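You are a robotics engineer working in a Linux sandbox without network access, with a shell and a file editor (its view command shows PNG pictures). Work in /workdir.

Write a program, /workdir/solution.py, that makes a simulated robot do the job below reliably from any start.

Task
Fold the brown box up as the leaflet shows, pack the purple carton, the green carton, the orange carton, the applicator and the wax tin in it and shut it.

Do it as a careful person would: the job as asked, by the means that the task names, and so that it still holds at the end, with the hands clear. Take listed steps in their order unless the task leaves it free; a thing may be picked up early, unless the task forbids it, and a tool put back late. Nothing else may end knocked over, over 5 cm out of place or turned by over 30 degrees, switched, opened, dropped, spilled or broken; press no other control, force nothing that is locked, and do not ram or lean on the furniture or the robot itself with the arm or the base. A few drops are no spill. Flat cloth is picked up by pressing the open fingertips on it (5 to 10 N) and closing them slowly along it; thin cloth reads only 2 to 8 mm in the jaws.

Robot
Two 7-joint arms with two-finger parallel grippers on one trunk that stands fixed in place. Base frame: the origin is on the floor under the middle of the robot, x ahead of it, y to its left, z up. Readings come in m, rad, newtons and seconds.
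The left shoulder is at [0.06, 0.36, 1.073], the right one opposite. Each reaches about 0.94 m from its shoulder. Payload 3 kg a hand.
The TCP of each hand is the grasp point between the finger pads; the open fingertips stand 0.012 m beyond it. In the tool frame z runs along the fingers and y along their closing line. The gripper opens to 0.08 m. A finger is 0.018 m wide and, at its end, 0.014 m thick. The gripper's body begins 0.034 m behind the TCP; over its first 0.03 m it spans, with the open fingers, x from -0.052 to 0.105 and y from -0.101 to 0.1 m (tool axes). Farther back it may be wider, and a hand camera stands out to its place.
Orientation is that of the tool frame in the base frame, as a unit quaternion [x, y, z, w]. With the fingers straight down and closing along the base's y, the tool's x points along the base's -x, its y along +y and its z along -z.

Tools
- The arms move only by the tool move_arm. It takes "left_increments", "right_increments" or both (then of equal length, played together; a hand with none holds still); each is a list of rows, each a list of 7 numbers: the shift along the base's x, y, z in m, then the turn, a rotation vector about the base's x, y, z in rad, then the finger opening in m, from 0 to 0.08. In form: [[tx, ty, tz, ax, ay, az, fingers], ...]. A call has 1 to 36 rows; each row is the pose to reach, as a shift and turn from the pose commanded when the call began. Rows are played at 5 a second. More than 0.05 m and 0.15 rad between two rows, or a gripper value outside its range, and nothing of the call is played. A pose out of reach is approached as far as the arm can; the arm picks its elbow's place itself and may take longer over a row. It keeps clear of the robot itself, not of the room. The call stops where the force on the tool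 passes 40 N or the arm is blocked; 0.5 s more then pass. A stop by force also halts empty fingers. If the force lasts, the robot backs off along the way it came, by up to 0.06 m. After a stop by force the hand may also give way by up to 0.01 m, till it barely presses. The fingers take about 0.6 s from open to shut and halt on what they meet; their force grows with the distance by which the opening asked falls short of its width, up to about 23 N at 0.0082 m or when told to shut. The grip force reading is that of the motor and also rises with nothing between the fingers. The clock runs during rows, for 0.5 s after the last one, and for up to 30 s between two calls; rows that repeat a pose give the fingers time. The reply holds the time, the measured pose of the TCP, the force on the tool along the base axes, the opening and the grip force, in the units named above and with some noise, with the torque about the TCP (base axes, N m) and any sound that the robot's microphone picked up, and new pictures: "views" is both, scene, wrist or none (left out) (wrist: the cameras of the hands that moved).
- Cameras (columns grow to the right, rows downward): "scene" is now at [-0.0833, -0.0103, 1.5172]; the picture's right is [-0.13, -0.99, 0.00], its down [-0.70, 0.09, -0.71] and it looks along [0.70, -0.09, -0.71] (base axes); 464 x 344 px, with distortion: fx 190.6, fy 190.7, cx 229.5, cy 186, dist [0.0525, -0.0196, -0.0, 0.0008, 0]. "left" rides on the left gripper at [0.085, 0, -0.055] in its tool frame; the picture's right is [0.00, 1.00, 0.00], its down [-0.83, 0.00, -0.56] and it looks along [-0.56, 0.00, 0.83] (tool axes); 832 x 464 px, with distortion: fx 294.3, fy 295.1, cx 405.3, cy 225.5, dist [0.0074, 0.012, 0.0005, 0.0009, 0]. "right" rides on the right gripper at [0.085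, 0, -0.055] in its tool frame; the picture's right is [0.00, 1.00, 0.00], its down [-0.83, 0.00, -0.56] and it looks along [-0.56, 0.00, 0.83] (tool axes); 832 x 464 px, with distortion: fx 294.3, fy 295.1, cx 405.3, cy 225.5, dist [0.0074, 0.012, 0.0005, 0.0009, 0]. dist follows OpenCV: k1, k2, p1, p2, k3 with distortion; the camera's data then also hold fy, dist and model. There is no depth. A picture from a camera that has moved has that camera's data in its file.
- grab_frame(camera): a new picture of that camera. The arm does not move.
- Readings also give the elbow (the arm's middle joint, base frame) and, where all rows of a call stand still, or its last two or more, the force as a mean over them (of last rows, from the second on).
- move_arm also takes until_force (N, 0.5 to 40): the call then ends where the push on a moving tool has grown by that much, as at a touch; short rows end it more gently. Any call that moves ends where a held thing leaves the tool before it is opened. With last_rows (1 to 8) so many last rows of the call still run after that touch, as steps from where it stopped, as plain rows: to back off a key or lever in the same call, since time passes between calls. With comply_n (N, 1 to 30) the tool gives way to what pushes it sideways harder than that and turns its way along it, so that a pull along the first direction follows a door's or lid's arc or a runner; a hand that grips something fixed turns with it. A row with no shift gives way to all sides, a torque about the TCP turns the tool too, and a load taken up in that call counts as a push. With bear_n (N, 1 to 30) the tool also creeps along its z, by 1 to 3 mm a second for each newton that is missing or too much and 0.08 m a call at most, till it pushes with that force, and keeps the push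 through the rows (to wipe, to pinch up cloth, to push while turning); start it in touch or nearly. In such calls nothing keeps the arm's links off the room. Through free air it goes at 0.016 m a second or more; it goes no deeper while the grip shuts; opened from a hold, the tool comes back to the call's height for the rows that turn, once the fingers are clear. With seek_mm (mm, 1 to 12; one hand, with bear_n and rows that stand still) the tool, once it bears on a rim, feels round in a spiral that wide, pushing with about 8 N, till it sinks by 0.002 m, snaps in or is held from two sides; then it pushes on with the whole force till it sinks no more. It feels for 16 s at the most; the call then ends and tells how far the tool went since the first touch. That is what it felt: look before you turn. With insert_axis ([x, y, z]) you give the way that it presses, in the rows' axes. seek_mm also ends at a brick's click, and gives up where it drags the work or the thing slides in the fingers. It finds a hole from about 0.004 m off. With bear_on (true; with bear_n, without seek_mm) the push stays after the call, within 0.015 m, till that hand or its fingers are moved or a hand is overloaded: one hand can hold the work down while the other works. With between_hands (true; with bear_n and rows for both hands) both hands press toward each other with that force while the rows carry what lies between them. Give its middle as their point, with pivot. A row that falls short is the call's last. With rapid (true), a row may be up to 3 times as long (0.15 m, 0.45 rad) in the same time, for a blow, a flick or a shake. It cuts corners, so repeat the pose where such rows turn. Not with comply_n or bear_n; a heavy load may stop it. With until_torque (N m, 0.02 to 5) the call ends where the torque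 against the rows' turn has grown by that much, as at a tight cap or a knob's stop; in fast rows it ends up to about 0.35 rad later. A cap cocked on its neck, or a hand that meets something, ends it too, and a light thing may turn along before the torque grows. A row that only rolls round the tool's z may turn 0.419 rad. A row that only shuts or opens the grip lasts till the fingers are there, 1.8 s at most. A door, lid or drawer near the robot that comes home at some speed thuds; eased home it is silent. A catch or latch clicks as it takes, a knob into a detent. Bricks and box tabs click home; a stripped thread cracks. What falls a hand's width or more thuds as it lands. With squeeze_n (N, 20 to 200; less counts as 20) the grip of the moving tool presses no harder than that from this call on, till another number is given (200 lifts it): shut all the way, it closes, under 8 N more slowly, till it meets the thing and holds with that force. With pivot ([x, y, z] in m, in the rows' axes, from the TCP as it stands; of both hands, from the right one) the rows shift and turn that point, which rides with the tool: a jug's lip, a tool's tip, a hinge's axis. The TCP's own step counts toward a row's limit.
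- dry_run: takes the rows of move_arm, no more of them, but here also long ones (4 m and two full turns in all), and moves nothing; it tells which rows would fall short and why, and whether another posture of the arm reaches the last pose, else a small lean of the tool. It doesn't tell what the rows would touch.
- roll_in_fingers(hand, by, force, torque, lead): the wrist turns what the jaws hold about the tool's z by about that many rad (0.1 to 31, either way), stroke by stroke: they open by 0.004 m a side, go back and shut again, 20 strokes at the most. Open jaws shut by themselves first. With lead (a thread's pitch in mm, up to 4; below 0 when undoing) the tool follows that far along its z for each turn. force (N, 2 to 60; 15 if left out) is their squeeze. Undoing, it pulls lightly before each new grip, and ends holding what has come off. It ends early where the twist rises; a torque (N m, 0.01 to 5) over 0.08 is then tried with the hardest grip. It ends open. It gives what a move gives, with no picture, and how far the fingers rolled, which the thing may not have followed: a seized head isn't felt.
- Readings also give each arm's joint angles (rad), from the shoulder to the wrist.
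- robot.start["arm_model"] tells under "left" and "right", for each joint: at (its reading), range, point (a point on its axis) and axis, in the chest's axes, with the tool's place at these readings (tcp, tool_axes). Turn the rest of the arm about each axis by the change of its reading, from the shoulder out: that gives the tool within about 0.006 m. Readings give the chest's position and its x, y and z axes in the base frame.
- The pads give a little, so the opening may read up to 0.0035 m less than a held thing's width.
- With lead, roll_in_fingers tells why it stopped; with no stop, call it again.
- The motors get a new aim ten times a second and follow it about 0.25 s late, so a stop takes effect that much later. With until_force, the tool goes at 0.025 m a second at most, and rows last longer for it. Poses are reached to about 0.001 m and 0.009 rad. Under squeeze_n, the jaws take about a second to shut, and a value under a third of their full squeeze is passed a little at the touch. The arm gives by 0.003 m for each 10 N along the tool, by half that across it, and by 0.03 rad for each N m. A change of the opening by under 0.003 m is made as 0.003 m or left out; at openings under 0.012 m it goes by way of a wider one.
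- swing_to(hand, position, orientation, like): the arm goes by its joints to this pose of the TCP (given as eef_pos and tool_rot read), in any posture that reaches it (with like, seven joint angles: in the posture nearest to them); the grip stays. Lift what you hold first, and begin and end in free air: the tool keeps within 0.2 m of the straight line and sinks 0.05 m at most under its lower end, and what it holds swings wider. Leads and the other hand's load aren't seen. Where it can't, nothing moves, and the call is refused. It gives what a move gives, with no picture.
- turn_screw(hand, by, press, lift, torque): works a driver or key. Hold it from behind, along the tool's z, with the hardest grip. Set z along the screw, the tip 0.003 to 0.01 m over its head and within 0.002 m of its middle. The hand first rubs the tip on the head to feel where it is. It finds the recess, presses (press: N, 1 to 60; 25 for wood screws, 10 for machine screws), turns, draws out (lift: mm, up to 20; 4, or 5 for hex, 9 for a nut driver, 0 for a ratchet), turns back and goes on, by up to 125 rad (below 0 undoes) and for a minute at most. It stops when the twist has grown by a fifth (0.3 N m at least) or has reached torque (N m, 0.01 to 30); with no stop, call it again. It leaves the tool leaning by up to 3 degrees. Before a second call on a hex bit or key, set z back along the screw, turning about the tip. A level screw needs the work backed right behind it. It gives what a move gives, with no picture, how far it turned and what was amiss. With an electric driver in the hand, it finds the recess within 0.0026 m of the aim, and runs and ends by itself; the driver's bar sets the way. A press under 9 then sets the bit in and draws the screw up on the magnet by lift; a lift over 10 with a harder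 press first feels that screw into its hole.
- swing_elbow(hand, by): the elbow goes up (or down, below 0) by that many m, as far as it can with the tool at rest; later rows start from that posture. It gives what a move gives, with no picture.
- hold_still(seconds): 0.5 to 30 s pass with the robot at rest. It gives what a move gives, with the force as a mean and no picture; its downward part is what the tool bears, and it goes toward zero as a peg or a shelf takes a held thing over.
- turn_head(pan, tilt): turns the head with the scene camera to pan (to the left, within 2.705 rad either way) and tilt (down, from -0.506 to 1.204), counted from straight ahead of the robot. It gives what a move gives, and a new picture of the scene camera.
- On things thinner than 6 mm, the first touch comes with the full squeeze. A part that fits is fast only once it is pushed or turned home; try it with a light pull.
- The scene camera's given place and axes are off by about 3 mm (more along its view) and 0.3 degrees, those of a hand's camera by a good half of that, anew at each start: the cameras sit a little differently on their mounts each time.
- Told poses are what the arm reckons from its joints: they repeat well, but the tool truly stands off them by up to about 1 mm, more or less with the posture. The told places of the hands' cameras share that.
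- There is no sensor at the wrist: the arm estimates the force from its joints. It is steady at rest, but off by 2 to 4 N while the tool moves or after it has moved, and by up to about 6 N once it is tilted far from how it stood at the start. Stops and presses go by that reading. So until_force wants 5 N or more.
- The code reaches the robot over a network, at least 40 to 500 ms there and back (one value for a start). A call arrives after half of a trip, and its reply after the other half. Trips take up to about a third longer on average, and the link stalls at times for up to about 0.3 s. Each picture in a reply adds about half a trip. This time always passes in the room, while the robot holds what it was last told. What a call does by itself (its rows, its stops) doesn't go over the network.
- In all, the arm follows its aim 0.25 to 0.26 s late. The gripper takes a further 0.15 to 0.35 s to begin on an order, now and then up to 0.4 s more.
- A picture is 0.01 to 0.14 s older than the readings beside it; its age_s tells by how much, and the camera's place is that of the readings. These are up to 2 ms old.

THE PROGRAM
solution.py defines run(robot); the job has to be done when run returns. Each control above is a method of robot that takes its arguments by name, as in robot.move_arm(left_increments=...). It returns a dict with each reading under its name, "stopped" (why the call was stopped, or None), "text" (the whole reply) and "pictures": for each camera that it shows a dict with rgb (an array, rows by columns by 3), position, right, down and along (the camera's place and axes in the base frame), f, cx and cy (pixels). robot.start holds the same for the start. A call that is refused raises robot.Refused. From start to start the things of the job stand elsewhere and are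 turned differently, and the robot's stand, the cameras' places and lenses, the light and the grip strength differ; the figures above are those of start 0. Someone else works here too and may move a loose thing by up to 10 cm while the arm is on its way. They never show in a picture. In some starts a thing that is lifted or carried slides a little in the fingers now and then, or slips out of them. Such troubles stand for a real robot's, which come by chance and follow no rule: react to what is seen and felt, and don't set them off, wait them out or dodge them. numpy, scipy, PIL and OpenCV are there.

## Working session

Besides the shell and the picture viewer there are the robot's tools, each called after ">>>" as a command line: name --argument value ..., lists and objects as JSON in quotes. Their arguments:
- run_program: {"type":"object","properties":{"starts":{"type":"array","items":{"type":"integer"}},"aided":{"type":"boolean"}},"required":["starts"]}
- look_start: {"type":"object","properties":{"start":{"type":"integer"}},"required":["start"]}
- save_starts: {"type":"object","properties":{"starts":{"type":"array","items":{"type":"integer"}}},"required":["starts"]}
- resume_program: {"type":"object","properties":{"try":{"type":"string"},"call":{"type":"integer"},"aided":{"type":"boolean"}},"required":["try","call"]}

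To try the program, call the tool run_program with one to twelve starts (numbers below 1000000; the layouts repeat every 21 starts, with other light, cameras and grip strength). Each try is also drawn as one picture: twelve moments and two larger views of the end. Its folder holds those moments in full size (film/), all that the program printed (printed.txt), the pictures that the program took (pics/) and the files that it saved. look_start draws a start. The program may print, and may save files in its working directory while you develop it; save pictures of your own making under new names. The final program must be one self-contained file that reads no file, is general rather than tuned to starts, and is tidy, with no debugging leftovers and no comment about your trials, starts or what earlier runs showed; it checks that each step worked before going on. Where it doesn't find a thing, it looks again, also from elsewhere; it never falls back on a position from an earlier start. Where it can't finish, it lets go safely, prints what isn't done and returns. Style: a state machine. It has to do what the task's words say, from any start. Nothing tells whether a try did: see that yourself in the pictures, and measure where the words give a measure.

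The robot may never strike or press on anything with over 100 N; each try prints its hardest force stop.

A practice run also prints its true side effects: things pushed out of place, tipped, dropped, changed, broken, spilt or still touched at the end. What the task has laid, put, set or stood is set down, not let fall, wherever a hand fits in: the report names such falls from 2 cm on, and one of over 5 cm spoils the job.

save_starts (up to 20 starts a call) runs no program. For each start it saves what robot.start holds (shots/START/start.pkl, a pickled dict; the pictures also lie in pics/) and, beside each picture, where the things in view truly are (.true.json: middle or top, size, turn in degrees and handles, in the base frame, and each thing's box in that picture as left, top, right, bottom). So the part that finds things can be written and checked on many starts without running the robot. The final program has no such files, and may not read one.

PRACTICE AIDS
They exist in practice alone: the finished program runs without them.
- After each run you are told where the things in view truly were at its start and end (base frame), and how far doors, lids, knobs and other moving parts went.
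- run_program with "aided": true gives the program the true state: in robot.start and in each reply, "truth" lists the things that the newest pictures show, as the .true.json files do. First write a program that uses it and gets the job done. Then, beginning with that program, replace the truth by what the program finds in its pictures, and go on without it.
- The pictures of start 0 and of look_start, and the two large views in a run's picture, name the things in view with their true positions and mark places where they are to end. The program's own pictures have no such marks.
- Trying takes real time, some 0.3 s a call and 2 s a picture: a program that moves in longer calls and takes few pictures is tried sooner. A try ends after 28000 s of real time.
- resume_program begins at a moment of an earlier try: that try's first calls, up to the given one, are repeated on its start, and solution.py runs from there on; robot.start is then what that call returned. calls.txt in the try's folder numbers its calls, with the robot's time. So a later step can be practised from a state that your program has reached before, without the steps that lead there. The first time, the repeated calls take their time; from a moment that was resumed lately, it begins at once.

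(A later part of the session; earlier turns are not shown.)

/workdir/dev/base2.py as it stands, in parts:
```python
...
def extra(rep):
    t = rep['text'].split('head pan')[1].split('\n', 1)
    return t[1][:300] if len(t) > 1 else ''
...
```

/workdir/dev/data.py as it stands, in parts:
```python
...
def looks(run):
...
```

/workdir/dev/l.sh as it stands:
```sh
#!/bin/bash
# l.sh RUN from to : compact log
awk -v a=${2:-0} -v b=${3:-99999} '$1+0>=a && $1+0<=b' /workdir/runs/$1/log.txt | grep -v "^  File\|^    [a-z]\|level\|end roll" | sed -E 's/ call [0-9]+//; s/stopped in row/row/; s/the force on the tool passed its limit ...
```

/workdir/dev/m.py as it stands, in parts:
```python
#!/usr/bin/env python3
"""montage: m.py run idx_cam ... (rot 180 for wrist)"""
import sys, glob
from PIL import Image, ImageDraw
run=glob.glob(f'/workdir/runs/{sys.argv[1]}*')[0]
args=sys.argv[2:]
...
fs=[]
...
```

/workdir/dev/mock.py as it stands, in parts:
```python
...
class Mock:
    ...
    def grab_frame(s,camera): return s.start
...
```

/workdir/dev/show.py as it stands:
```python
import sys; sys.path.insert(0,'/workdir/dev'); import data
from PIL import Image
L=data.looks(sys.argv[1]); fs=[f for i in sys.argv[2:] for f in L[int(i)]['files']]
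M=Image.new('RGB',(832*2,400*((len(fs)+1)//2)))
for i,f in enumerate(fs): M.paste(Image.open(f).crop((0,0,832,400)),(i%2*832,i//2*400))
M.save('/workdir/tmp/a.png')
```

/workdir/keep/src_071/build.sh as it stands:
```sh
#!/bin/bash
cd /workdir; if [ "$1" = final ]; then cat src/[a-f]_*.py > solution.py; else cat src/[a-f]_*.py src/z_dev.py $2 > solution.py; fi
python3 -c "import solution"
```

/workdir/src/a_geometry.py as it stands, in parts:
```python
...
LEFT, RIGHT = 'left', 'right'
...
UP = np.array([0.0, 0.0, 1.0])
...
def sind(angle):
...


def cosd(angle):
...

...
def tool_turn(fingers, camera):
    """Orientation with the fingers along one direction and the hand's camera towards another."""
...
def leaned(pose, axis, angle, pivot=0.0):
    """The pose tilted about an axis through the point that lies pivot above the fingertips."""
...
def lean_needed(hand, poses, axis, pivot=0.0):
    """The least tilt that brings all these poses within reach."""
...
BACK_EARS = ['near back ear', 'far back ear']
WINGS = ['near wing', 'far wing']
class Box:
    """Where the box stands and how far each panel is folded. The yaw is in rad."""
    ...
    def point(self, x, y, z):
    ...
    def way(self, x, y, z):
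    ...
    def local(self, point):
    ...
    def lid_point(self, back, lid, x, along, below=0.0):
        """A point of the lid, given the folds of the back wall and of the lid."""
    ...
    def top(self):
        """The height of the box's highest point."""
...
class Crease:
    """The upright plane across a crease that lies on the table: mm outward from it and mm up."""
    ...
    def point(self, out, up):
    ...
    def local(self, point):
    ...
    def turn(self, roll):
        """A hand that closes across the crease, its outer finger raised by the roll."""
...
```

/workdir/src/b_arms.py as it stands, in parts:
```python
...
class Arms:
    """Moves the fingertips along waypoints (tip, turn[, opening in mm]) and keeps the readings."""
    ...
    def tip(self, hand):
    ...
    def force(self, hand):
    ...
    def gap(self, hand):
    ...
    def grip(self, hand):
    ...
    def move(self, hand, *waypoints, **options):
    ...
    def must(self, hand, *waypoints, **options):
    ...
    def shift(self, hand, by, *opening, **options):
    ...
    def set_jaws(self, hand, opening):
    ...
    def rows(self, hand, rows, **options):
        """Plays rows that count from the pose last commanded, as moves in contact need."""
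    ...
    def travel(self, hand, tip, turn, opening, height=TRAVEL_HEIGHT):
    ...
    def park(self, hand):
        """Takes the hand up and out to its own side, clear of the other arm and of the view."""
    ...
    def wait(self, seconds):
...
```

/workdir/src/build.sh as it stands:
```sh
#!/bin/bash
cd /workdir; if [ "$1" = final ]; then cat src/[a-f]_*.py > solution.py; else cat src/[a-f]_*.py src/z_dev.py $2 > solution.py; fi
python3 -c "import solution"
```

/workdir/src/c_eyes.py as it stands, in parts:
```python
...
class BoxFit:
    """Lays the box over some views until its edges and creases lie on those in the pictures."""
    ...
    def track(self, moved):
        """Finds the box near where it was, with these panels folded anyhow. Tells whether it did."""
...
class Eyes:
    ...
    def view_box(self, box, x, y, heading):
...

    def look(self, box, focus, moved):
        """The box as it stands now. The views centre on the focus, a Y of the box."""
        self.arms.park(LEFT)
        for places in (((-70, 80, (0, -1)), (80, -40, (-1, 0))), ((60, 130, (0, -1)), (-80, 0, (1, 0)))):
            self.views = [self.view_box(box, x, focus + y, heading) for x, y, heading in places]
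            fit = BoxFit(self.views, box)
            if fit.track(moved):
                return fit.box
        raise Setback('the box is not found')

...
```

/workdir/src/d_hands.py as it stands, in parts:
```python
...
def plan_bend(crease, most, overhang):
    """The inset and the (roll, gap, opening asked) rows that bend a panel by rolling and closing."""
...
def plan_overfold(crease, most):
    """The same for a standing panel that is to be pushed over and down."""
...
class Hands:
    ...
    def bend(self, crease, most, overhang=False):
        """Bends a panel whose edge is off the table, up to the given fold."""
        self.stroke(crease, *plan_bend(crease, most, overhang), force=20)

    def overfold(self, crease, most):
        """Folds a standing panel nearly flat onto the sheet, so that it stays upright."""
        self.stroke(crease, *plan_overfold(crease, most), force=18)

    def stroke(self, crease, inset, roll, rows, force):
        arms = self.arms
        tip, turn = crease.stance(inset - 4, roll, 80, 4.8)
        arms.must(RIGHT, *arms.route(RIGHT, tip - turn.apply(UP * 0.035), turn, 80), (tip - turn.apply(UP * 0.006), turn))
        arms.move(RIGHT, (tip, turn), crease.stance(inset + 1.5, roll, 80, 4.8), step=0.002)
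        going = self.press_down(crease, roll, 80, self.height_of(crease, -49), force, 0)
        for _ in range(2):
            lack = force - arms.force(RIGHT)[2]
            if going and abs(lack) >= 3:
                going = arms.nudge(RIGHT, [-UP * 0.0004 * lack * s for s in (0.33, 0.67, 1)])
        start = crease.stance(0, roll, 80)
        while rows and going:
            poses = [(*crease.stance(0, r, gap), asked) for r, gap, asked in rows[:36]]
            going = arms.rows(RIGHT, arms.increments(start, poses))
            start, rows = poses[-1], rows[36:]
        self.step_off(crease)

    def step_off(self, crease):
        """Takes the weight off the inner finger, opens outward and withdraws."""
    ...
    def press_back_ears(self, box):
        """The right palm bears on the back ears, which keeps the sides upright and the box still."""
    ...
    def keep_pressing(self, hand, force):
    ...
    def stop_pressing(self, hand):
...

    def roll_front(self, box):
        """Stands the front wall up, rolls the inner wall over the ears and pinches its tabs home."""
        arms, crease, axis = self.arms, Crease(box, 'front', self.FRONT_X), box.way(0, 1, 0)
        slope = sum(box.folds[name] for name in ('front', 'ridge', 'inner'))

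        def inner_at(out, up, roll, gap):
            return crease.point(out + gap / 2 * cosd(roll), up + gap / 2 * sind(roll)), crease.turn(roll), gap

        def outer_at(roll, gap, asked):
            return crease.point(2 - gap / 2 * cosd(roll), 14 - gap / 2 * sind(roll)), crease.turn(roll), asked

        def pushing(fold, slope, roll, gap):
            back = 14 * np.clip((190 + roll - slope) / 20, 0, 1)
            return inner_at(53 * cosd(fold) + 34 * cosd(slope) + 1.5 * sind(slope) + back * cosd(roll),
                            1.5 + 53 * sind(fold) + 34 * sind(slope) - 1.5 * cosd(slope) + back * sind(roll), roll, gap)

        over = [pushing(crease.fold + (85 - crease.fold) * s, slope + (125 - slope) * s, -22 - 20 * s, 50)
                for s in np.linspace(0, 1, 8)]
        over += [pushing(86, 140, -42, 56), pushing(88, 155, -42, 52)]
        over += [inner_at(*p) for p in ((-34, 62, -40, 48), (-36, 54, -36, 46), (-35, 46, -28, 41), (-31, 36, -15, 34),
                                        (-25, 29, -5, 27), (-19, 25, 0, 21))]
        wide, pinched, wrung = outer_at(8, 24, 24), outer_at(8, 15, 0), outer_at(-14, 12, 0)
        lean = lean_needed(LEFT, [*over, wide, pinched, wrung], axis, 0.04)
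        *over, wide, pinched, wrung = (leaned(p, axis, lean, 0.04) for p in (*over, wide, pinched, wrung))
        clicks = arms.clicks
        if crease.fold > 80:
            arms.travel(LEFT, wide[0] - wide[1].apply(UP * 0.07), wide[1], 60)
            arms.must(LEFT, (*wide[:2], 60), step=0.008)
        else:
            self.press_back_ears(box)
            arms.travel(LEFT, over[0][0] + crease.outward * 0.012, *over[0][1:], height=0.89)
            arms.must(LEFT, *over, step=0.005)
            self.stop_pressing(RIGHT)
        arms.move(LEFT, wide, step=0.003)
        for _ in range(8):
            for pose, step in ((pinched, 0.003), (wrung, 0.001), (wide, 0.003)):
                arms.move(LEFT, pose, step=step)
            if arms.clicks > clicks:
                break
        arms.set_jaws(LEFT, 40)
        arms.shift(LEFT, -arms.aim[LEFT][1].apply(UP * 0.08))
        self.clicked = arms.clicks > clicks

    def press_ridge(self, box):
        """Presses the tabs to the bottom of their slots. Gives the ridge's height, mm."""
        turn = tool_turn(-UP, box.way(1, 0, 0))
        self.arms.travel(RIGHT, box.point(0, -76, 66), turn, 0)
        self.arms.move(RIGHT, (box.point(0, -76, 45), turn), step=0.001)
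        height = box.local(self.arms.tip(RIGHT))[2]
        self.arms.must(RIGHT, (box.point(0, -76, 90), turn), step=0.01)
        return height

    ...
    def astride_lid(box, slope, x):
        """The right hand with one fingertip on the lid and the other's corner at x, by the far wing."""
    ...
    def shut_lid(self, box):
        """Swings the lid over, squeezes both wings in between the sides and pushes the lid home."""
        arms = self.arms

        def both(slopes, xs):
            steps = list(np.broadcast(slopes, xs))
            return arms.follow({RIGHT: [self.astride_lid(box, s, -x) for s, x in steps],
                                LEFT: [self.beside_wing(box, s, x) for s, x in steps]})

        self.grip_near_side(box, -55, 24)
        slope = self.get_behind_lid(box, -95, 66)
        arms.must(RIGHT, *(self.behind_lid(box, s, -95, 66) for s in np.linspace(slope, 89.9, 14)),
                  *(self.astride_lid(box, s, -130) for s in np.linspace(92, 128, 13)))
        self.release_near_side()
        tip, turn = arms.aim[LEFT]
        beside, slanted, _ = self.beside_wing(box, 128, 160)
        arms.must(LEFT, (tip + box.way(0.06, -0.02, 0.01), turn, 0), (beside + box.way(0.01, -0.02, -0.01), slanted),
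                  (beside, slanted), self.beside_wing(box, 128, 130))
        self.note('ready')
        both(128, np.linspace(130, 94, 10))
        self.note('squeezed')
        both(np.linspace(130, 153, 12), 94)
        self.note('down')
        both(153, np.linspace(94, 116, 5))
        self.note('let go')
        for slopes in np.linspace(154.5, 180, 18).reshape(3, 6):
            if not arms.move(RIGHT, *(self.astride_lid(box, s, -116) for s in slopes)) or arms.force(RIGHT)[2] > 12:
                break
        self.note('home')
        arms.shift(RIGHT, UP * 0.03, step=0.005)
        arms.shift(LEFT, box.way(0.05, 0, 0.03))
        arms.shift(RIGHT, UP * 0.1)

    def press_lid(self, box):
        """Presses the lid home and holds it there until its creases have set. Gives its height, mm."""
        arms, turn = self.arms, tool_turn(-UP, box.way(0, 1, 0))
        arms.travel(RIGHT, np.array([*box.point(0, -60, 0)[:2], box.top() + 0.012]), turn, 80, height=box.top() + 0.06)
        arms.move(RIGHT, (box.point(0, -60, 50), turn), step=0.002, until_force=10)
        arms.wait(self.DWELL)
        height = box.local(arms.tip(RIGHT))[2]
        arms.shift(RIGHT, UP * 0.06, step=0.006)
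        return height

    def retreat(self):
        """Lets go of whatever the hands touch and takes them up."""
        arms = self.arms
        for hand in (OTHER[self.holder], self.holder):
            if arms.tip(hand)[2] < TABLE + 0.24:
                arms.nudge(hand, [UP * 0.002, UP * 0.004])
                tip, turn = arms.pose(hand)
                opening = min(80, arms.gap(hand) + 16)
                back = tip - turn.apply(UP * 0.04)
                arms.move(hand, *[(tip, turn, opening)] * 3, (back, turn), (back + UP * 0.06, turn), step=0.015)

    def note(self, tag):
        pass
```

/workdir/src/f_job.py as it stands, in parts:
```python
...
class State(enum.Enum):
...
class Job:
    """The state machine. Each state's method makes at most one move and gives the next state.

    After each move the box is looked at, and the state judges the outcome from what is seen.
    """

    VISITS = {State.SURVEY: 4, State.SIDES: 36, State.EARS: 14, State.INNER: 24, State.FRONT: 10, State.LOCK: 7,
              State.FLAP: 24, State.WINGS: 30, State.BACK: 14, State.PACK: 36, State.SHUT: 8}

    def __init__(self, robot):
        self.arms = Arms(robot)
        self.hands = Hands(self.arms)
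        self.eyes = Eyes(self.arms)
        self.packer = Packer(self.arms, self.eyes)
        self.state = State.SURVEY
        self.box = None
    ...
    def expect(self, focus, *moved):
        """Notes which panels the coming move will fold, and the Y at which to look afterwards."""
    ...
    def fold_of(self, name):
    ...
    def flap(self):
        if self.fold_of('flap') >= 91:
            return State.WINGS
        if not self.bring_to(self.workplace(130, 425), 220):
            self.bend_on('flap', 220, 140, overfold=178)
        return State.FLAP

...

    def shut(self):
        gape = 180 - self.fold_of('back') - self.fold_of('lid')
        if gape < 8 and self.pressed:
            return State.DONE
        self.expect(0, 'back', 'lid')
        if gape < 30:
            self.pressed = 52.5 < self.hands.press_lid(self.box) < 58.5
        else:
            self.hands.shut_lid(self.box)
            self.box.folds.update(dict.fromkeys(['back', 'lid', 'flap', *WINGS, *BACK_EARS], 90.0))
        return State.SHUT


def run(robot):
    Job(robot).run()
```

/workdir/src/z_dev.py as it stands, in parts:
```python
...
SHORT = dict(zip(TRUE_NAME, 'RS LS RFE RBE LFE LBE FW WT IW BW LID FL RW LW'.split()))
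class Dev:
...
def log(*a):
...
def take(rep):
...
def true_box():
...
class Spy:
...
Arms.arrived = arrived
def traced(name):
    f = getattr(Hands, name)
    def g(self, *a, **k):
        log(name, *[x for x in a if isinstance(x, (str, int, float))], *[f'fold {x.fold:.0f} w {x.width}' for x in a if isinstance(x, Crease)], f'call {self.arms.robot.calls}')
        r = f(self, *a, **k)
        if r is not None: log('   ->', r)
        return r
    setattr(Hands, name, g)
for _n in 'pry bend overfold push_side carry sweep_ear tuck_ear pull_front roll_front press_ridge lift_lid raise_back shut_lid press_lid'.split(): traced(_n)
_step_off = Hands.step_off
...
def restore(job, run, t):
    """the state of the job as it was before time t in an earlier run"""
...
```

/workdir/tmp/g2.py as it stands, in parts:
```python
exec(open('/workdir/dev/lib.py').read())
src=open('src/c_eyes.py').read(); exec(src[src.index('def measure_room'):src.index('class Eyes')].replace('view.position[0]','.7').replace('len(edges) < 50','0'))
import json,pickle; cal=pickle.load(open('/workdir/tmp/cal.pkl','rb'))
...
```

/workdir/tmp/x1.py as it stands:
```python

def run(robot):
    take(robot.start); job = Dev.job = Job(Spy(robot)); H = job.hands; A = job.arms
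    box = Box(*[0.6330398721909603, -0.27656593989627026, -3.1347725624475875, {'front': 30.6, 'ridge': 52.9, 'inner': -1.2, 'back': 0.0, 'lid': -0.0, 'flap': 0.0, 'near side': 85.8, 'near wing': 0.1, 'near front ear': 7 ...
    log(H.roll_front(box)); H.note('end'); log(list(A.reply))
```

```bash
cd /workdir; dev/l.sh 074_start3 1590 1700;  dev/l.sh 074_start3 0 1330 | sed -E 's/ E\([-0-9.,]*\)//g' | cut -c1-120 | grep -c . ; cat dev/c.py; python3 dev/c.py 074_start21 1735 1756 | cut -c1-330
```

```text
 |  (0.671,-0.282,+0.3)
 1594 goods pur(0.852,0.168,-50)E(1,3,0,t0) in: 4
 1607 hover pur(0.849,0.165,-50)
 1607 pick purple carton left pitch 10 open 42
 1614 moved purple carton [0.85, 0.164, 0.757] -> [0.847, 0.168, 0.786] 131.0 0
 1615 moved purple carton [0.847, 0.168, 0.786] -> [0.847, 0.167, 0.798] 131.0 0
 1620 moved purple carton [0.847, 0.167, 0.798] -> [0.649, -0.107, 0.797] -90.0 20
 1620 over gap 27.7 z 53 F -0 in hand [ 4. 1. -4.] tilt 20
 1623 moved purple carton [0.65, -0.107, 0.797] -> [0.649, -0.107, 0.765] -89.0 20
 1623 down gap 27.7 z 21 F 2 in hand [ 4. -0. -5.] tilt 20
 1624 moved purple carton [0.649, -0.107, 0.765] -> [0.65, -0.107, 0.797] -90.0 20
 1626 moved purple carton [0.65, -0.107, 0.797] -> [0.595, -0.107, 0.797] -90.0 20
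 1626 over gap 27.7 z 53 F -2 in hand [ 4. 0. -5.] tilt 20
 1629 moved purple carton [0.595, -0.107, 0.797] -> [0.595, -0.107, 0.765] -90.0 20
 1629 down gap 27.7 z 21 F 1 in hand [ 4. 0. -4.] tilt 20
 1630 moved purple carton [0.595, -0.107, 0.765] -> [0.595, -0.107, 0.797] -89.0 20
 1632 moved purple carton [0.595, -0.108, 0.797] -> [0.705, -0.106, 0.797] -89.0 20
 1632 over gap 27.7 z 53 F -0 in hand [ 4. -0. -5.] tilt 20
 1636 moved purple carton [0.705, -0.106, 0.797] -> [0.706, -0.106, 0.765] -89.0 20
 1636 down gap 27.7 z 21 F 2 in hand [ 4. 0. -5.] tilt 20
 1637 moved purple carton [0.706, -0.106, 0.765] -> [0.704, -0.107, 0.797] -89.0 20
 1637 lost SETBACK no room to set the purple carton down
 1638 moved purple carton [0.704, -0.107, 0.797] -> [0.704, -0.107, 0.801] -89.0 20
 1641 moved purple carton [0.704, -0.107, 0.801] -> [0.703, -0.113, 0.753] -88.0 0 |  (0.671,-0.282,+0.3)
 1652 goods in: 4
 1660 hover pur(0.703,-0.112,-88)
 1660 pick purple carton right pitch 0 open 42
 1667 moved purple carton [0.703, -0.113, 0.753] -> [0.703, -0.113, 0.783] -88.0 0
 1668 moved purple carton [0.703, -0.113, 0.783] -> [0.703, -0.114, 0.822] -88.0 0
 1670 moved purple carton [0.703, -0.114, 0.822] -> [0.723, -0.25, 0.821] -90.0 0
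 1670 over gap 27.4 z 77 F -1 in hand [ 2. -1. -4.] tilt 0
 1675 moved purple carton [0.723, -0.251, 0.821] -> [0.724, -0.251, 0.756] -90.0 0
 1675 down gap 27.4 z 12 F -0 in hand [ 1. -1. -4.] tilt 0 |  (0.671,-0.282,+0.3)
 1684 goods in: pur[-53. -31.] gre[47. 38.] ora[ -3. -30.] app[ 50. -35.] wax[-41. 43.] |  (0.671,-0.282,+0.2)
 1696 shut_lid
46
#!/usr/bin/env python3
"""c.py RUN t0 t1 -> calls with end time and duration"""
import sys,glob
run=glob.glob(f'/workdir/runs/{sys.argv[1]}*')[0]
L=[l.split() for l in open(run+'/calls.txt')]; p=0; out=[]
for l in L:
    t=float(l[1])
    if float(sys.argv[2])<=t<=float(sys.argv[3]): out.append(f"{l[0]}:{t:.0f}(+{t-p:.1f}{'' if l[3]=='move_arm' else ' '+l[3]})")
    p=t
print(' '.join(out))
718:1740(+6.8) 719:1740(+0.0 grab_frame) 720:1742(+1.5) 721:1745(+3.0) 722:1747(+1.7) 723:1748(+1.2) 724:1749(+0.8) 725:1754(+5.7)
```

```bash
cd /workdir; cat dev/data.py; cat > dev/r.sh <<'E'
#!/bin/bash
# r.sh RUN T STATE UNTIL [extra.py]: builds a solution that goes on from time T of RUN
cd /workdir
cat > tmp/resume.py <<F

def run(robot):
    take(robot.start); job = Dev.job = Job(Spy(robot))
    restore(job, '$1', $2); job.state = State.$3
    if '$4' != 'DONE': job.VISITS[State.$4] = 0
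    setup(job)
    try: job.run(); print('END', job.state, Dev.t); log('END', job.state)
    except Exception as e:
        log(traceback.format_exc()[-900:]); print('FAILED', repr(e)[:200])
def setup(job): pass
F
[ -n "$5" ] && cat $5 >> tmp/resume.py
src/build.sh dev tmp/resume.py
python3 dev/c.py $1 $(($2-3)) $(($2+3))
E
chmod +x dev/r.sh
cat > tmp/watch.py <<'E'

_follow = Arms.follow
def chunked(names, n):
    def follow(self, waypoints, **k):
        caller = [f.name for f in traceback.extract_stack()[-5:-1]]
        if not any(c in names for c in caller) or 'travel' in caller or len(waypoints) > 1: return _follow(self, waypoints, **k)
        (h, w), = waypoints.items()
        for i in range(0, len(w), n):
            ok = _follow(self, {h: w[i:i + n]}, **k)
            take(self.robot.r.grab_frame(camera='scene')); take(self.robot.r.grab_frame(camera=h))
            b = true_box(); F = Dev.folds
            log(f'   w{i}', ' '.join(f'{SHORT[x]}={F[x]:.0f}' for x in WATCH), 'tip', b.local(self.tip(h)).round(), f'gap {self.gap(h):.0f} grip {self.grip(h):.0f} F', b.turn.inv().apply(self.force(h)).round())
            if not ok: return False
        return True
    Arms.follow = follow
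E
cat tmp/watch.py > tmp/x1.py; cat >> tmp/x1.py <<'E'
WATCH = ['front', 'ridge', 'inner', 'near side', 'far side', 'near front ear', 'far front ear']
def setup(job):
    chunked(['roll_front'], 2); job.VISITS[State.LOCK] = 1
E
dev/r.sh 074_start1 1079 LOCK FLAP tmp/x1.py
```

```text
"""looks of earlier runs with their pictures"""
import json, glob, numpy as np
from PIL import Image
def looks(run):
    d = glob.glob(f'/workdir/runs/{run}*')[0]
    meta = [(f, json.load(open(f))) for f in sorted(glob.glob(d + '/pics/*.json')) if 'true' not in f]
    out, k = [], 0
    for l in open(d + '/looks.jsonl'):
        L = json.loads(l); L['files'] = []
        for cam, pos in L['pics']:
            while not (cam in meta[k][0].split('/')[-1] and np.abs(np.subtract(meta[k][1]['position'], pos)).max() < 2e-4): k += 1
            L['files'].append(meta[k][0].replace('.json', '.png')); k += 1
        out.append(L)
    return out
def picture(f):
    c = json.load(open(f.replace('.png', '.json'))); c['rgb'] = np.array(Image.open(f).convert('RGB')); return c
440:1076(+1.2) 441:1078(+1.9) 442:1079(+1.0) 443:1082(+2.4)
```

>>> resume_program --try "074_start1" --call 442 --aided true

```text
start 1: the program ran to its end; ended at 1094 s after 6 calls; force stops 3, the hardest at 40 N; side effects: none; picture: runs/075_start1/film.png
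truly, at the start (base frame, m): brown box middle [0.668, -0.23, 0.741], turned 160.0 degrees; purple carton middle [0.588, 0.091, 0.757], turned -87.0 degrees; brown box inside top [0.668, -0.232, 0.743], turned 160.0 degrees; green carton middle [0.653, 0.095, 0.753], turned -87.0 degrees; orange carton middle [0.717, 0.099, 0.754], turned -87.0 degrees; applicator middle [0.776, 0.102, 0.755], turned -87.0 degrees; wax tin middle [0.841, 0.106, 0.754], turned -87.0 degrees; brown box right side middle [0.548, -0.186, 0.741], turned to -0.0 degrees (shut 90.0, open 0.0); brown box right back ear middle [0.508, -0.296, 0.741], turned to 0.0 degrees (shut 90.0, open 0.0); brown box right front ear middle [0.589, -0.076, 0.741], turned to -0.0 degrees (shut 90.0, open 0.0); brown box back wall middle [0.627, -0.341, 0.741], turned to -0.0 degrees (shut 90.0, open 0.0); brown box front wall middle [0.709, -0.119, 0.741], turned to -0.0 degrees (shut 90.0, open 0.0); brown box right lid wing middle [0.477, -0.41, 0.741], turned to 0.0 degrees (shut 90.0, open 0.0); blue goods tray middle [0.713, 0.099, 0.744], turned -87.0 degrees; brown box wall top middle [0.72, -0.091, 0.741], turned to -0.0 degrees (shut 90.0, open 0.0); brown box lid middle [0.588, -0.447, 0.741], turned to -0.0 degrees (shut 90.0, open 0.0)
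truly, at the end (base frame, m): brown box middle [0.628, -0.196, 0.742], turned -179.0 degrees; purple carton middle [0.591, 0.083, 0.757], turned -86.0 degrees; brown box inside top [0.628, -0.198, 0.743], turned -179.0 degrees; green carton middle [0.653, 0.095, 0.753], turned -87.0 degrees; orange carton middle [0.717, 0.098, 0.754], turned -87.0 degrees; applicator middle [0.776, 0.102, 0.755], turned -87.0 degrees; wax tin middle [0.841, 0.106, 0.754], turned -87.0 degrees; brown box lid flap middle [0.631, -0.536, 0.742], turned to 0.0 degrees (shut 90.0, open 0.0); brown box right lid wing middle [0.512, -0.433, 0.742], turned to 0.1 degrees (shut 90.0, open 0.0); brown box lid middle [0.63, -0.428, 0.741], turned to 0.0 degrees (shut 90.0, open 0.0); teal towel middle [0.698, -0.72, 0.759], its own corners [[0.714, -0.713, 0.741], [0.76, -0.8, 0.741], [0.714, -0.752, 0.791], [0.6, -0.624, 0.741]], 29% lying open; brown box right back ear middle [0.545, -0.306, 0.77], turned to 46.7 degrees (shut 90.0, open 0.0); brown box left lid wing middle [0.748, -0.43, 0.742], turned to 0.1 degrees (shut 90.0, open 0.0); brown box back wall middle [0.629, -0.315, 0.742], turned to -0.0 degrees (shut 90.0, open 0.0); brown box left back ear middle [0.712, -0.303, 0.771], turned to 50.0 degrees (shut 90.0, open 0.0)
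truly, parts that move: brown box right side turns from 90 (shut) to 0 (open) degrees: -0 at the start, -0 to 141.7 on the way, 82.7 at the end; brown box right back ear turns from 90 (shut) to 0 (open) degrees: 0 at the start, -14.7 to 95.4 on the way, 46.7 at the end; brown box right front ear turns from 90 (shut) to 0 (open) degrees: -0 at the start, -14.7 to 141 on the way, 81.5 at the end; brown box back wall turns from 90 (shut) to 0 (open) degrees: -0 at the start, -0.2 to 0.7 on the way, -0 at the end; brown box front wall turns from 90 (shut) to 0 (open) degrees: -0 at the start, -0.7 to 36.3 on the way, 23.1 at the end; brown box right lid wing turns from 90 (shut) to 0 (open) degrees: 0 at the start, 0 to 0.1 on the way, 0.1 at the end; brown box wall top turns from 90 (shut) to 0 (open) degrees: -0 at the start, -0.1 to 78.4 on the way, 50.9 at the end; brown box lid turns from 90 (shut) to 0 (open) degrees: -0 at the start, -0.1 to 0.1 on the way, 0 at the end
Could not fold the lid's flap. Not done: fold the lid's flap; fold the lid's wings; raise the back wall; pack the goods; shut the lid.
END State.FLAP 1094.4
```

```bash
cd /workdir; python3 -c "import glob; print(glob.glob('/workdir/runs/074_start1*'))"; sed -i "s|d = glob.glob(f'/workdir/runs/{run}\*')\[0\]|d = sorted(glob.glob(f'/workdir/runs/{run}*'))[0]|" dev/data.py; sed -i "s|run=glob.glob(f'/workdir/runs/{sys.argv\[1\]}\*')\[0\]|run=sorted(glob.glob(f'/workdir/runs/{sys.argv[1]}*'))[0]|" dev/c.py; grep -n glob dev/data.py dev/c.py dev/show.py dev/m.py; dev/r.sh 074_start1 1079 LOCK FLAP tmp/x1.py
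```

```text
['/workdir/runs/074_start12', '/workdir/runs/074_start1']
dev/data.py:2:import json, glob, numpy as np
dev/data.py:5:    d = sorted(glob.glob(f'/workdir/runs/{run}*'))[0]
dev/data.py:6:    meta = [(f, json.load(open(f))) for f in sorted(glob.glob(d + '/pics/*.json')) if 'true' not in f]
dev/c.py:3:import sys,glob
dev/c.py:4:run=sorted(glob.glob(f'/workdir/runs/{sys.argv[1]}*'))[0]
dev/m.py:3:import sys, glob
dev/m.py:5:run=glob.glob(f'/workdir/runs/{sys.argv[1]}*')[0]
dev/m.py:12:    else: fs+=sorted(glob.glob(f'{run}/pics/{a}*.png'))
441:1078(+3.9) 442:1078(+0.0 grab_frame)
```

>>> resume_program --try "074_start1" --call 442 --aided true

```text
start 1: the program ran to its end; ended at 1168 s after 118 calls; force stops 0; side effects: none; picture: runs/076_start1/film.png
truly, at the start (base frame, m): brown box middle [0.668, -0.23, 0.741], turned 160.0 degrees; purple carton middle [0.588, 0.091, 0.757], turned -87.0 degrees; brown box inside top [0.668, -0.232, 0.743], turned 160.0 degrees; green carton middle [0.653, 0.095, 0.753], turned -87.0 degrees; orange carton middle [0.717, 0.099, 0.754], turned -87.0 degrees; applicator middle [0.776, 0.102, 0.755], turned -87.0 degrees; wax tin middle [0.841, 0.106, 0.754], turned -87.0 degrees; brown box right side middle [0.548, -0.186, 0.741], turned to -0.0 degrees (shut 90.0, open 0.0); brown box right back ear middle [0.508, -0.296, 0.741], turned to 0.0 degrees (shut 90.0, open 0.0); brown box right front ear middle [0.589, -0.076, 0.741], turned to -0.0 degrees (shut 90.0, open 0.0); brown box back wall middle [0.627, -0.341, 0.741], turned to -0.0 degrees (shut 90.0, open 0.0); brown box front wall middle [0.709, -0.119, 0.741], turned to -0.0 degrees (shut 90.0, open 0.0); brown box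 right lid wing middle [0.477, -0.41, 0.741], turned to 0.0 degrees (shut 90.0, open 0.0); blue goods tray middle [0.713, 0.099, 0.744], turned -87.0 degrees; brown box wall top middle [0.72, -0.091, 0.741], turned to -0.0 degrees (shut 90.0, open 0.0); brown box lid middle [0.588, -0.447, 0.741], turned to -0.0 degrees (shut 90.0, open 0.0)
truly, at the end (base frame, m): brown box middle [0.625, -0.192, 0.741], turned -179.0 degrees; purple carton middle [0.591, 0.083, 0.757], turned -86.0 degrees; brown box inside top [0.625, -0.193, 0.743], turned -179.0 degrees; green carton middle [0.653, 0.095, 0.753], turned -87.0 degrees; orange carton middle [0.717, 0.098, 0.754], turned -87.0 degrees; applicator middle [0.776, 0.102, 0.755], turned -87.0 degrees; wax tin middle [0.841, 0.106, 0.754], turned -87.0 degrees; brown box lid flap middle [0.629, -0.531, 0.742], turned to 0.3 degrees (shut 90.0, open 0.0); brown box right lid wing middle [0.51, -0.428, 0.742], turned to 0.1 degrees (shut 90.0, open 0.0); teal towel middle [0.698, -0.72, 0.759], its own corners [[0.714, -0.713, 0.741], [0.76, -0.8, 0.741], [0.714, -0.752, 0.791], [0.6, -0.624, 0.741]], 29% lying open; brown box lid middle [0.628, -0.423, 0.741], turned to -0.0 degrees (shut 90.0, open 0.0); brown box right back ear middle [0.544, -0.302, 0.769], turned to 43.7 degrees (shut 90.0, open 0.0); brown box left lid wing middle [0.746, -0.425, 0.742], turned to 0.5 degrees (shut 90.0, open 0.0); brown box back wall middle [0.626, -0.31, 0.741], turned to 0.0 degrees (shut 90.0, open 0.0); brown box left back ear middle [0.706, -0.298, 0.769], turned to 48.6 degrees (shut 90.0, open 0.0)
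truly, parts that move: brown box right side turns from 90 (shut) to 0 (open) degrees: -0 at the start, -0 to 90.1 on the way, 88.5 at the end; brown box right back ear turns from 90 (shut) to 0 (open) degrees: 0 at the start, 0 to 46.7 on the way, 43.7 at the end; brown box right front ear turns from 90 (shut) to 0 (open) degrees: -0 at the start, -0 to 90 on the way, 89.6 at the end; brown box back wall turns from 90 (shut) to 0 (open) degrees: -0 at the start, -3.1 to 3.6 on the way, 0 at the end; brown box front wall turns from 90 (shut) to 0 (open) degrees: -0 at the start, -0 to 90.5 on the way, 89.7 at the end; brown box right lid wing turns from 90 (shut) to 0 (open) degrees: 0 at the start, 0 to 0.1 on the way, 0.1 at the end; brown box wall top turns from 90 (shut) to 0 (open) degrees: -0 at the start, -0 to 98.5 on the way, 74.6 at the end; brown box lid turns from 90 (shut) to 0 (open) degrees: -0 at the start, -1.8 to 0.1 on the way, -0 at the end
Could not lock the front wall with its tabs. Not done: lock the front wall with its tabs; fold the lid's flap; fold the lid's wings; raise the back wall; pack the goods; shut the lid.
END State.LOCK 1167.5
```

```bash
cd /workdir; cat runs/076_start1/log.txt | cut -c1-170
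```

```text
 1078 roll_front call 0
 1084    w0 FW=31 WT=51 IW=-1 RS=87 LS=83 RFE=82 LFE=83 tip [ -3. 120.   7.] gap 30 grip 0 F [ 1.  8. 17.]
 1093    w0 FW=36 WT=53 IW=0 RS=88 LS=87 RFE=83 LFE=83 tip [  43. -172.   50.] gap 50 grip 0 F [-1. -0.  0.]
 1095    w2 FW=49 WT=57 IW=1 RS=88 LS=87 RFE=85 LFE=83 tip [  42. -153.   57.] gap 50 grip 0 F [-2. -2.  2.]
 1098    w4 FW=62 WT=62 IW=2 RS=87 LS=87 RFE=87 LFE=83 tip [  43. -130.   60.] gap 50 grip 0 F [-1. -2.  1.]
 1100    w6 FW=75 WT=66 IW=2 RS=87 LS=87 RFE=88 LFE=83 tip [  42. -106.   57.] gap 50 grip 0 F [-2. -2.  2.]
 1102    w8 FW=88 WT=70 IW=3 RS=88 LS=88 RFE=90 LFE=83 tip [ 43. -80.  53.] gap 52 grip 0 F [-2. -2.  1.]
 1104    w10 FW=90 WT=84 IW=5 RS=89 LS=90 RFE=90 LFE=83 tip [ 42. -75.  42.] gap 46 grip 3 F [ 0. -9.  7.]
 1106    w12 FW=90 WT=98 IW=22 RS=90 LS=90 RFE=90 LFE=83 tip [ 42. -78.  36.] gap 33 grip 3 F [-0. -5.  8.]
 1107    w14 FW=90 WT=98 IW=53 RS=90 LS=90 RFE=90 LFE=83 tip [ 42. -83.  31.] gap 21 grip 5 F [ 1. -2. 12.]
 1110    w0 FW=90 WT=98 IW=60 RS=90 LS=90 RFE=90 LFE=83 tip [ 41. -83.  19.] gap 26 grip 8 F [ 0. -3. 15.]
 1112    w0 FW=90 WT=70 IW=110 RS=88 LS=88 RFE=90 LFE=83 tip [ 41. -89.  19.] gap 15 grip 24 F [ 1.  1. 15.]
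 1114    w0 FW=90 WT=71 IW=110 RS=88 LS=88 RFE=90 LFE=83 tip [ 41. -86.  19.] gap 9 grip 30 F [-0.  1.  8.]
 1115    w0 FW=90 WT=76 IW=103 RS=88 LS=88 RFE=90 LFE=83 tip [ 42. -85.  12.] gap 24 grip 0 F [ 1. -0.  1.]
 1117    w0 FW=90 WT=76 IW=104 RS=89 LS=89 RFE=90 LFE=83 tip [ 42. -90.  13.] gap 10 grip 36 F [3. 1. 3.]
 1118    w0 FW=90 WT=73 IW=107 RS=88 LS=88 RFE=90 LFE=83 tip [ 43. -84.  15.] gap 9 grip 36 F [-1.  2. -0.]
 1120    w0 FW=90 WT=76 IW=103 RS=88 LS=88 RFE=90 LFE=83 tip [ 41. -85.  13.] gap 24 grip 0 F [-1.  3.  1.]
 1121    w0 FW=90 WT=76 IW=104 RS=89 LS=89 RFE=90 LFE=83 tip [ 41. -90.  14.] gap 10 grip 37 F [-0.  4.  4.]
 1123    w0 FW=90 WT=73 IW=108 RS=88 LS=88 RFE=90 LFE=83 tip [ 41. -85.  16.] gap 9 grip 36 F [-1.  1. -0.]
 1126    w0 FW=90 WT=76 IW=103 RS=88 LS=88 RFE=90 LFE=83 tip [ 41. -86.  13.] gap 24 grip 0 F [-0.  2. -1.]
 1127    w0 FW=90 WT=76 IW=104 RS=89 LS=89 RFE=90 LFE=83 tip [ 41. -90.  15.] gap 10 grip 36 F [2. 1. 4.]
 1129    w0 FW=90 WT=72 IW=108 RS=88 LS=88 RFE=90 LFE=83 tip [ 42. -84.  15.] gap 9 grip 36 F [-1.  2.  1.]
 1130    w0 FW=90 WT=75 IW=104 RS=88 LS=88 RFE=90 LFE=83 tip [ 40. -85.  13.] gap 24 grip 0 F [ 0. -0.  2.]
 1132    w0 FW=90 WT=75 IW=105 RS=89 LS=89 RFE=90 LFE=83 tip [ 41. -90.  15.] gap 10 grip 36 F [-0.  2.  4.]
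 1134    w0 FW=90 WT=72 IW=108 RS=88 LS=88 RFE=90 LFE=83 tip [ 42. -85.  15.] gap 9 grip 37 F [ 0. -0.  0.]
 1135    w0 FW=90 WT=74 IW=104 RS=88 LS=88 RFE=90 LFE=83 tip [ 43. -85.  13.] gap 24 grip 0 F [1. 0. 2.]
 1137    w0 FW=90 WT=75 IW=105 RS=89 LS=89 RFE=90 LFE=83 tip [ 42. -90.  15.] gap 10 grip 36 F [0. 3. 3.]
 1138    w0 FW=90 WT=71 IW=109 RS=88 LS=88 RFE=90 LFE=83 tip [ 43. -84.  16.] gap 9 grip 36 F [-0.  2.  0.]
 1140    w0 FW=90 WT=74 IW=105 RS=88 LS=88 RFE=90 LFE=83 tip [ 41. -85.  13.] gap 24 grip 0 F [-0.  0.  0.]
 1142    w0 FW=90 WT=75 IW=105 RS=89 LS=89 RFE=90 LFE=83 tip [ 42. -90.  14.] gap 10 grip 36 F [0. 3. 4.]
 1143    w0 FW=90 WT=71 IW=109 RS=88 LS=88 RFE=90 LFE=83 tip [ 42. -85.  16.] gap 9 grip 36 F [-0.  1. -0.]
 1145    w0 FW=90 WT=73 IW=106 RS=88 LS=88 RFE=90 LFE=83 tip [ 41. -85.  13.] gap 24 grip 0 F [1. 1. 1.]
 1146    w0 FW=90 WT=74 IW=106 RS=89 LS=89 RFE=90 LFE=83 tip [ 42. -90.  14.] gap 10 grip 37 F [1. 1. 3.]
 1147    w0 FW=90 WT=70 IW=110 RS=88 LS=88 RFE=90 LFE=83 tip [ 41. -84.  16.] gap 9 grip 36 F [-2.  1.  2.]
 1149    w0 FW=90 WT=73 IW=106 RS=88 LS=88 RFE=90 LFE=83 tip [ 42. -84.  13.] gap 24 grip 0 F [1. 1. 2.]
 1151    w0 FW=90 WT=74 IW=105 RS=88 LS=88 RFE=90 LFE=83 tip [ 42. -85.  12.] gap 40 grip 0 F [1. 1. 2.]
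 1152    w0 FW=90 WT=75 IW=104 RS=88 LS=88 RFE=90 LFE=83 tip [ 42. -74.  91.] gap 40 grip 0 F [1. 1. 0.]
 1168 END State.LOCK
```

```bash
cd /workdir
python3 - <<'E'
import re
p='src/d_hands.py'; s=open(p).read()

# overfold with a dwell
s=s.replace('''        self.stroke(crease, *plan_bend(crease, most, overhang), force=20)
''','''        self.stroke(crease, *plan_bend(crease, most, overhang), force=20)
        self.step_off(crease)
''')
s=s.replace('''        self.stroke(crease, *plan_overfold(crease, most), force=18)
''','''        if self.stroke(crease, *plan_overfold(crease, most), force=18):
            self.arms.wait(self.DWELL)
        self.step_off(crease)
''')
s=s.replace('''    def stroke(self, crease, inset, roll, rows, force):
        arms = self.arms
''','''    def stroke(self, crease, inset, roll, rows, force):
        """Stands the inner finger on the sheet and plays the rows. Tells whether they ran to their end."""
        arms = self.arms
''')
s=s.replace('''            start, rows = poses[-1], rows[36:]
        self.step_off(crease)
''','''            start, rows = poses[-1], rows[36:]
        return going
''')

a=s.index('    def roll_front(self, box):'); b=s.index('    def press_ridge(self, box):')
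s=s[:a]+'''    def roll_front(self, box):
        """Stands the front wall up, rolls the inner wall over the ears and presses its tabs into their slots."""
        arms, crease, axis = self.arms, Crease(box, 'front', self.FRONT_X), box.way(0, 1, 0)
        slope = sum(box.folds[name] for name in ('front', 'ridge', 'inner'))

        def inner_at(out, up, roll, gap):
            return crease.point(out + gap / 2 * cosd(roll), up + gap / 2 * sind(roll)), crease.turn(roll), gap

        def outer_at(up, roll, gap, asked):
            return crease.point(2 - gap / 2 * cosd(roll), up - gap / 2 * sind(roll)), crease.turn(roll), asked

        def pushing(fold, slope, roll, gap):
            back = 14 * np.clip((190 + roll - slope) / 20, 0, 1)
            return inner_at(53 * cosd(fold) + 34 * cosd(slope) + 1.5 * sind(slope) + back * cosd(roll),
                            1.5 + 53 * sind(fold) + 34 * sind(slope) - 1.5 * cosd(slope) + back * sind(roll), roll, gap)

        if slope - crease.fold > 85:
            over = [inner_at(15, 72, -40, 56), inner_at(-20, 69, -40, 52)]
        else:
            over = [pushing(crease.fold + (85 - crease.fold) * s, slope + (125 - slope) * s, -22 - 20 * s, 50)
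                    for s in np.linspace(0, 1, 8)] + [pushing(86, 140, -42, 56), pushing(88, 155, -42, 52)]
        over += [inner_at(*p) for p in ((-34, 62, -40, 48), (-36, 54, -36, 46), (-35, 46, -28, 41), (-31, 36, -15, 34),
                                        (-25, 29, -5, 27), (-19, 25, 0, 21))]
        ends = [outer_at(*p) for p in ((14, 8, 24, 24), (14, 8, 15, 0), (14, -14, 12, 0), (3, 0, 10, 0))]
        lean = lean_needed(LEFT, over + ends, axis, 0.04)
        *over, wide, pinched, wrung, pressed = (leaned(p, axis, lean, 0.04) for p in over + ends)
        clicks = arms.clicks
        if crease.fold > 80:
            arms.travel(LEFT, wide[0] - wide[1].apply(UP * 0.07), wide[1], 60)
            arms.must(LEFT, (*wide[:2], 60), step=0.008)
        else:
            self.press_back_ears(box)
            arms.travel(LEFT, over[0][0] + crease.outward * 0.012, *over[0][1:], height=0.89)
            arms.must(LEFT, *over, step=0.005)
            self.stop_pressing(RIGHT)
        for _ in range(5):
            for pose, step in ((wide, 0.003), (pinched, 0.003), (wrung, 0.001), (pressed, 0.0015)):
                arms.move(LEFT, pose, step=step)
            arms.set_jaws(LEFT, 24)
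            if arms.clicks > clicks:
                break
        arms.move(LEFT, (*wide[:2], 40), (wide[0] - wide[1].apply(UP * 0.08), wide[1]), step=0.02)
        self.clicked = arms.clicks > clicks

'''+s[b:]

a=s.index("        self.note('ready')"); b=s.index('    def retreat(self):')
s=s[:a]+'''        self.note('ready')
        both(128, np.linspace(130, 94, 10))
        self.note('squeezed')
        both(np.linspace(130, 153, 12), 94)
        self.note('down')
        both(153, np.linspace(94, 116, 5))
        self.note('let go')
        slopes = np.linspace(154.5, 180, 18)
        home = [self.astride_lid(box, s, -116) for s in slopes]
        for first in range(0, 18, 3):
            if not arms.move(RIGHT, *home[first:first + 3]) or arms.force(RIGHT)[2] > 14:
                break
        self.note('home')
        reached = slopes[np.argmin([abs(tip[2] - arms.tip(RIGHT)[2]) for tip, *_ in home])]
        arms.shift(RIGHT, UP * 0.03, step=0.005)
        arms.shift(LEFT, box.way(0.05, 0, 0.03))
        arms.shift(RIGHT, UP * 0.1)
        return reached

    def tuck_flap(self, box):
        """The right hand bears on the lid while the left one pushes the flap off the ridge, into the box."""
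        arms, upright = self.arms, tool_turn(-UP, box.way(0, 1, 0))
        slanted = tool_turn(box.way(0, sind(50), -cosd(50)), UP)
        spot = box.lid_point(box.folds['back'], box.folds['lid'], -30, 130, -1.5)
        arms.park(LEFT)
        arms.travel(RIGHT, spot + UP * 0.015, upright, 50, height=box.top() + 0.06)
        arms.move(RIGHT, (spot - UP * 0.008, upright), step=0.0015, until_force=7)
        self.keep_pressing(RIGHT, 12)
        outside, inside = (box.point(20, y, 76) - slanted.apply([0.009, 0, 0]) for y in (-108, -75))
        arms.travel(LEFT, outside, slanted, 0)
        arms.move(LEFT, (inside, slanted), step=0.002)
        self.note('tucked')
        arms.must(LEFT, (outside + UP * 0.03, slanted), step=0.01)
        arms.park(LEFT)
        self.stop_pressing(RIGHT)

    def press_lid(self, box):
        """Presses the lid home and holds it there until its creases have set. Gives its height, mm."""
        arms, turn = self.arms, tool_turn(-UP, box.way(0, 1, 0))
        arms.travel(RIGHT, np.array([*box.point(0, -60, 0)[:2], box.top() + 0.012]), turn, 80, height=box.top() + 0.06)
        arms.move(RIGHT, (box.point(0, -60, 52.5), turn), step=0.002, until_force=15)
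        arms.wait(self.DWELL)
        height = box.local(arms.tip(RIGHT))[2]
        arms.shift(RIGHT, UP * 0.06, step=0.006)
        return height

'''+s[b:]
s=s.replace('''"""Swings the lid over, squeezes both wings in between the sides and pushes the lid home."""''','''"""Swings the lid over, squeezes both wings in between the sides and pushes on. Gives the slope reached."""''')
open(p,'w').write(s)

p='src/c_eyes.py'; s=open(p).read()
s=s.replace('''    def look(self, box, focus, moved):
        """The box as it stands now. The views centre on the focus, a Y of the box."""
        self.arms.park(LEFT)
        for places in (((-70, 80, (0, -1)), (80, -40, (-1, 0))), ((60, 130, (0, -1)), (-80, 0, (1, 0)))):
            self.views = [self.view_box(box, x, focus + y, heading) for x, y, heading in places]
            fit = BoxFit(self.views, box)
            if fit.track(moved):
                return fit.box
''','''    def look(self, guesses, focus, moved):
        """The box as it stands now, found from one of the guesses. The views centre on the focus, a Y of the box."""
        self.arms.park(LEFT)
        tallest = max(guesses, key=Box.top)
        for places in (((-70, 80, (0, -1)), (80, -40, (-1, 0))), ((60, 130, (0, -1)), (-80, 0, (1, 0)))):
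            self.views = [self.view_box(guesses[0], x, focus + y, heading, tallest.top()) for x, y, heading in places]
            for guess in guesses:
                fit = BoxFit(self.views, guess)
                if fit.track(moved):
                    return fit.box
''')
open(p,'w').write(s)
E
grep -n "view_box" src/*.py dev/*.py | cut -c1-150
```

```text
src/c_eyes.py:457:    def view_box(self, box, x, y, heading):
src/c_eyes.py:473:        close = [self.view_box(fit.box, *place) for place in ((80, 60, (-1, 0)), (0, 60, (0, -1)), (-80, 60, (1, 0)))]
src/c_eyes.py:491:            self.views = [self.view_box(guesses[0], x, focus + y, heading, tallest.top()) for x, y, heading in places]
dev/mock.py:33:    for f in (-70,0,220): t(f'look{f}',lambda:[E.view_box(B(),f,s) for s in ((0,1),(1,0),(-1,0))])
```

```bash
cd /workdir; python3 - <<'E'
p='src/c_eyes.py'; s=open(p).read()
s=s.replace('''    def look(self, guesses, focus, moved):
        """The box as it stands now, found from one of the guesses. The views centre on the focus, a Y of the box."""
        self.arms.park(LEFT)
        tallest = max(guesses, key=Box.top)
        for places in (((-70, 80, (0, -1)), (80, -40, (-1, 0))), ((60, 130, (0, -1)), (-80, 0, (1, 0)))):
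            self.views = [self.view_box(guesses[0], x, focus + y, heading, tallest.top()) for x, y, heading in places]
            for guess in guesses:
                fit = BoxFit(self.views, guess)
                if fit.track(moved):
                    return fit.box
''','''    def look(self, box, focus, moved):
        """The box as it stands now. The views centre on the focus, a Y of the box."""
        self.arms.park(LEFT)
        for places in (((-70, 80, (0, -1)), (80, -40, (-1, 0))), ((60, 130, (0, -1)), (-80, 0, (1, 0)))):
            self.views = [self.view_box(box, x, focus + y, heading) for x, y, heading in places]
            fit = BoxFit(self.views, box)
            if fit.track(moved):
                return fit.box
''')
open(p,'w').write(s)

p='src/f_job.py'; s=open(p).read()
a=s.index('    def shut(self):'); b=s.index('def run(robot):')
s=s[:a]+'''    def shut(self):
        gape = 180 - self.fold_of('back') - self.fold_of('lid')
        if gape < 6 and self.pressed:
            return State.DONE
        self.expect(0, 'back', 'lid')
        if gape < 11:
            self.pressed = self.hands.press_lid(self.box) < 58.5
        elif gape < 25:
            self.hands.tuck_flap(self.box)
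            self.box.folds.update(lid=95 - gape)
        elif (slope := self.hands.shut_lid(self.box)) > 160:
            self.box.folds.update(dict.fromkeys(['back', *WINGS, *BACK_EARS], 90.0), lid=slope - 90)
        else:
            self.box.folds.update(back=60.0, lid=25.0)
        return State.SHUT


'''+s[b:]
s=s.replace("if self.fold_of('flap') >= 91:","if self.fold_of('flap') >= 99:")
s=s.replace('''    VISITS = {State.SURVEY: 4, State.SIDES: 36, State.EARS: 14, State.INNER: 24, State.FRONT: 10, State.LOCK: 7,
              State.FLAP: 24, State.WINGS: 30, State.BACK: 14, State.PACK: 36, State.SHUT: 8}''','''    VISITS = {State.SURVEY: 4, State.SIDES: 50, State.EARS: 20, State.INNER: 40, State.FRONT: 12, State.LOCK: 10,
              State.FLAP: 40, State.WINGS: 40, State.BACK: 16, State.PACK: 40, State.SHUT: 10}''')
open(p,'w').write(s)

p='src/z_dev.py'; s=open(p).read()
s=s.replace("shut_lid press_lid'.split()","shut_lid press_lid tuck_flap'.split()")
s=s.replace("def traced(name):",'''_park = Arms.park
def park(self, hand):
    _park(self, hand); q = np.array(self.reply[hand + '_joint angles'])
    if np.abs(q - Dev.parked.get(hand, 9)).max() > 0.3: Dev.parked[hand] = q; log('   parked', hand, q.round(2))
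Arms.park = park; Dev.parked = {}
def traced(name):''')
open(p,'w').write(s)
E
cat > tmp/x1.py <<'E'
def setup(job): pass
E
dev/r.sh 074_start3 1738 SHUT DONE; python3 dev/c.py 074_start3 1735 1756; python3 - <<'E'
import sys; sys.path.insert(0,'/workdir/dev'); import data
for l in data.looks('074_start3')[-30:]: print(l['kind'], l['t'], l.get('ok'), end=' | ')
E
```

```text
711:1736(+1.8) 712:1737(+1.8) 713:1737(+0.0 grab_frame) 714:1739(+1.9) 715:1740(+1.1)
711:1736(+1.8) 712:1737(+1.8) 713:1737(+0.0 grab_frame) 714:1739(+1.9) 715:1740(+1.1) 716:1742(+1.2) 717:1747(+5.8) 718:1750(+3.2) 719:1751(+0.1 grab_frame) 720:1754(+3.8) 721:1754(+0.1 grab_frame)
good 1497.7 None | box 1521.5 True | goods 1521.5 None | good 1533.0 None | box 1561.7 True | goods 1561.7 None | good 1569.0 None | box 1594.0 True | goods 1594.0 None | good 1607.2 None | box 1652.0 True | goods 1652.0 None | good 1659.6 None | box 1684.3 True | goods 1684.3 None | box 1695.8 True | box 1754.4 False | box 1768.4 False | box 1785.6 False | box 1799.2 False | box 1816.4 False | box 1829.8 False | box 1846.9 False | box 1860.2 False | box 1877.0 False | box 1889.6 False | box 1906.5 False | box 1919.6 False | box 1937.2 False | box 1950.6 False | 
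```

```bash
cd /workdir; cat > tmp/x1.py <<'E'
def setup(job):
    job.box.folds.update(dict.fromkeys(['back', *WINGS, *BACK_EARS], 90.0), lid=76.0); job.expect(0, 'back', 'lid')
E
dev/r.sh 074_start3 1738 SHUT DONE tmp/x1.py
```

```text
711:1736(+1.8) 712:1737(+1.8) 713:1737(+0.0 grab_frame) 714:1739(+1.9) 715:1740(+1.1)
```

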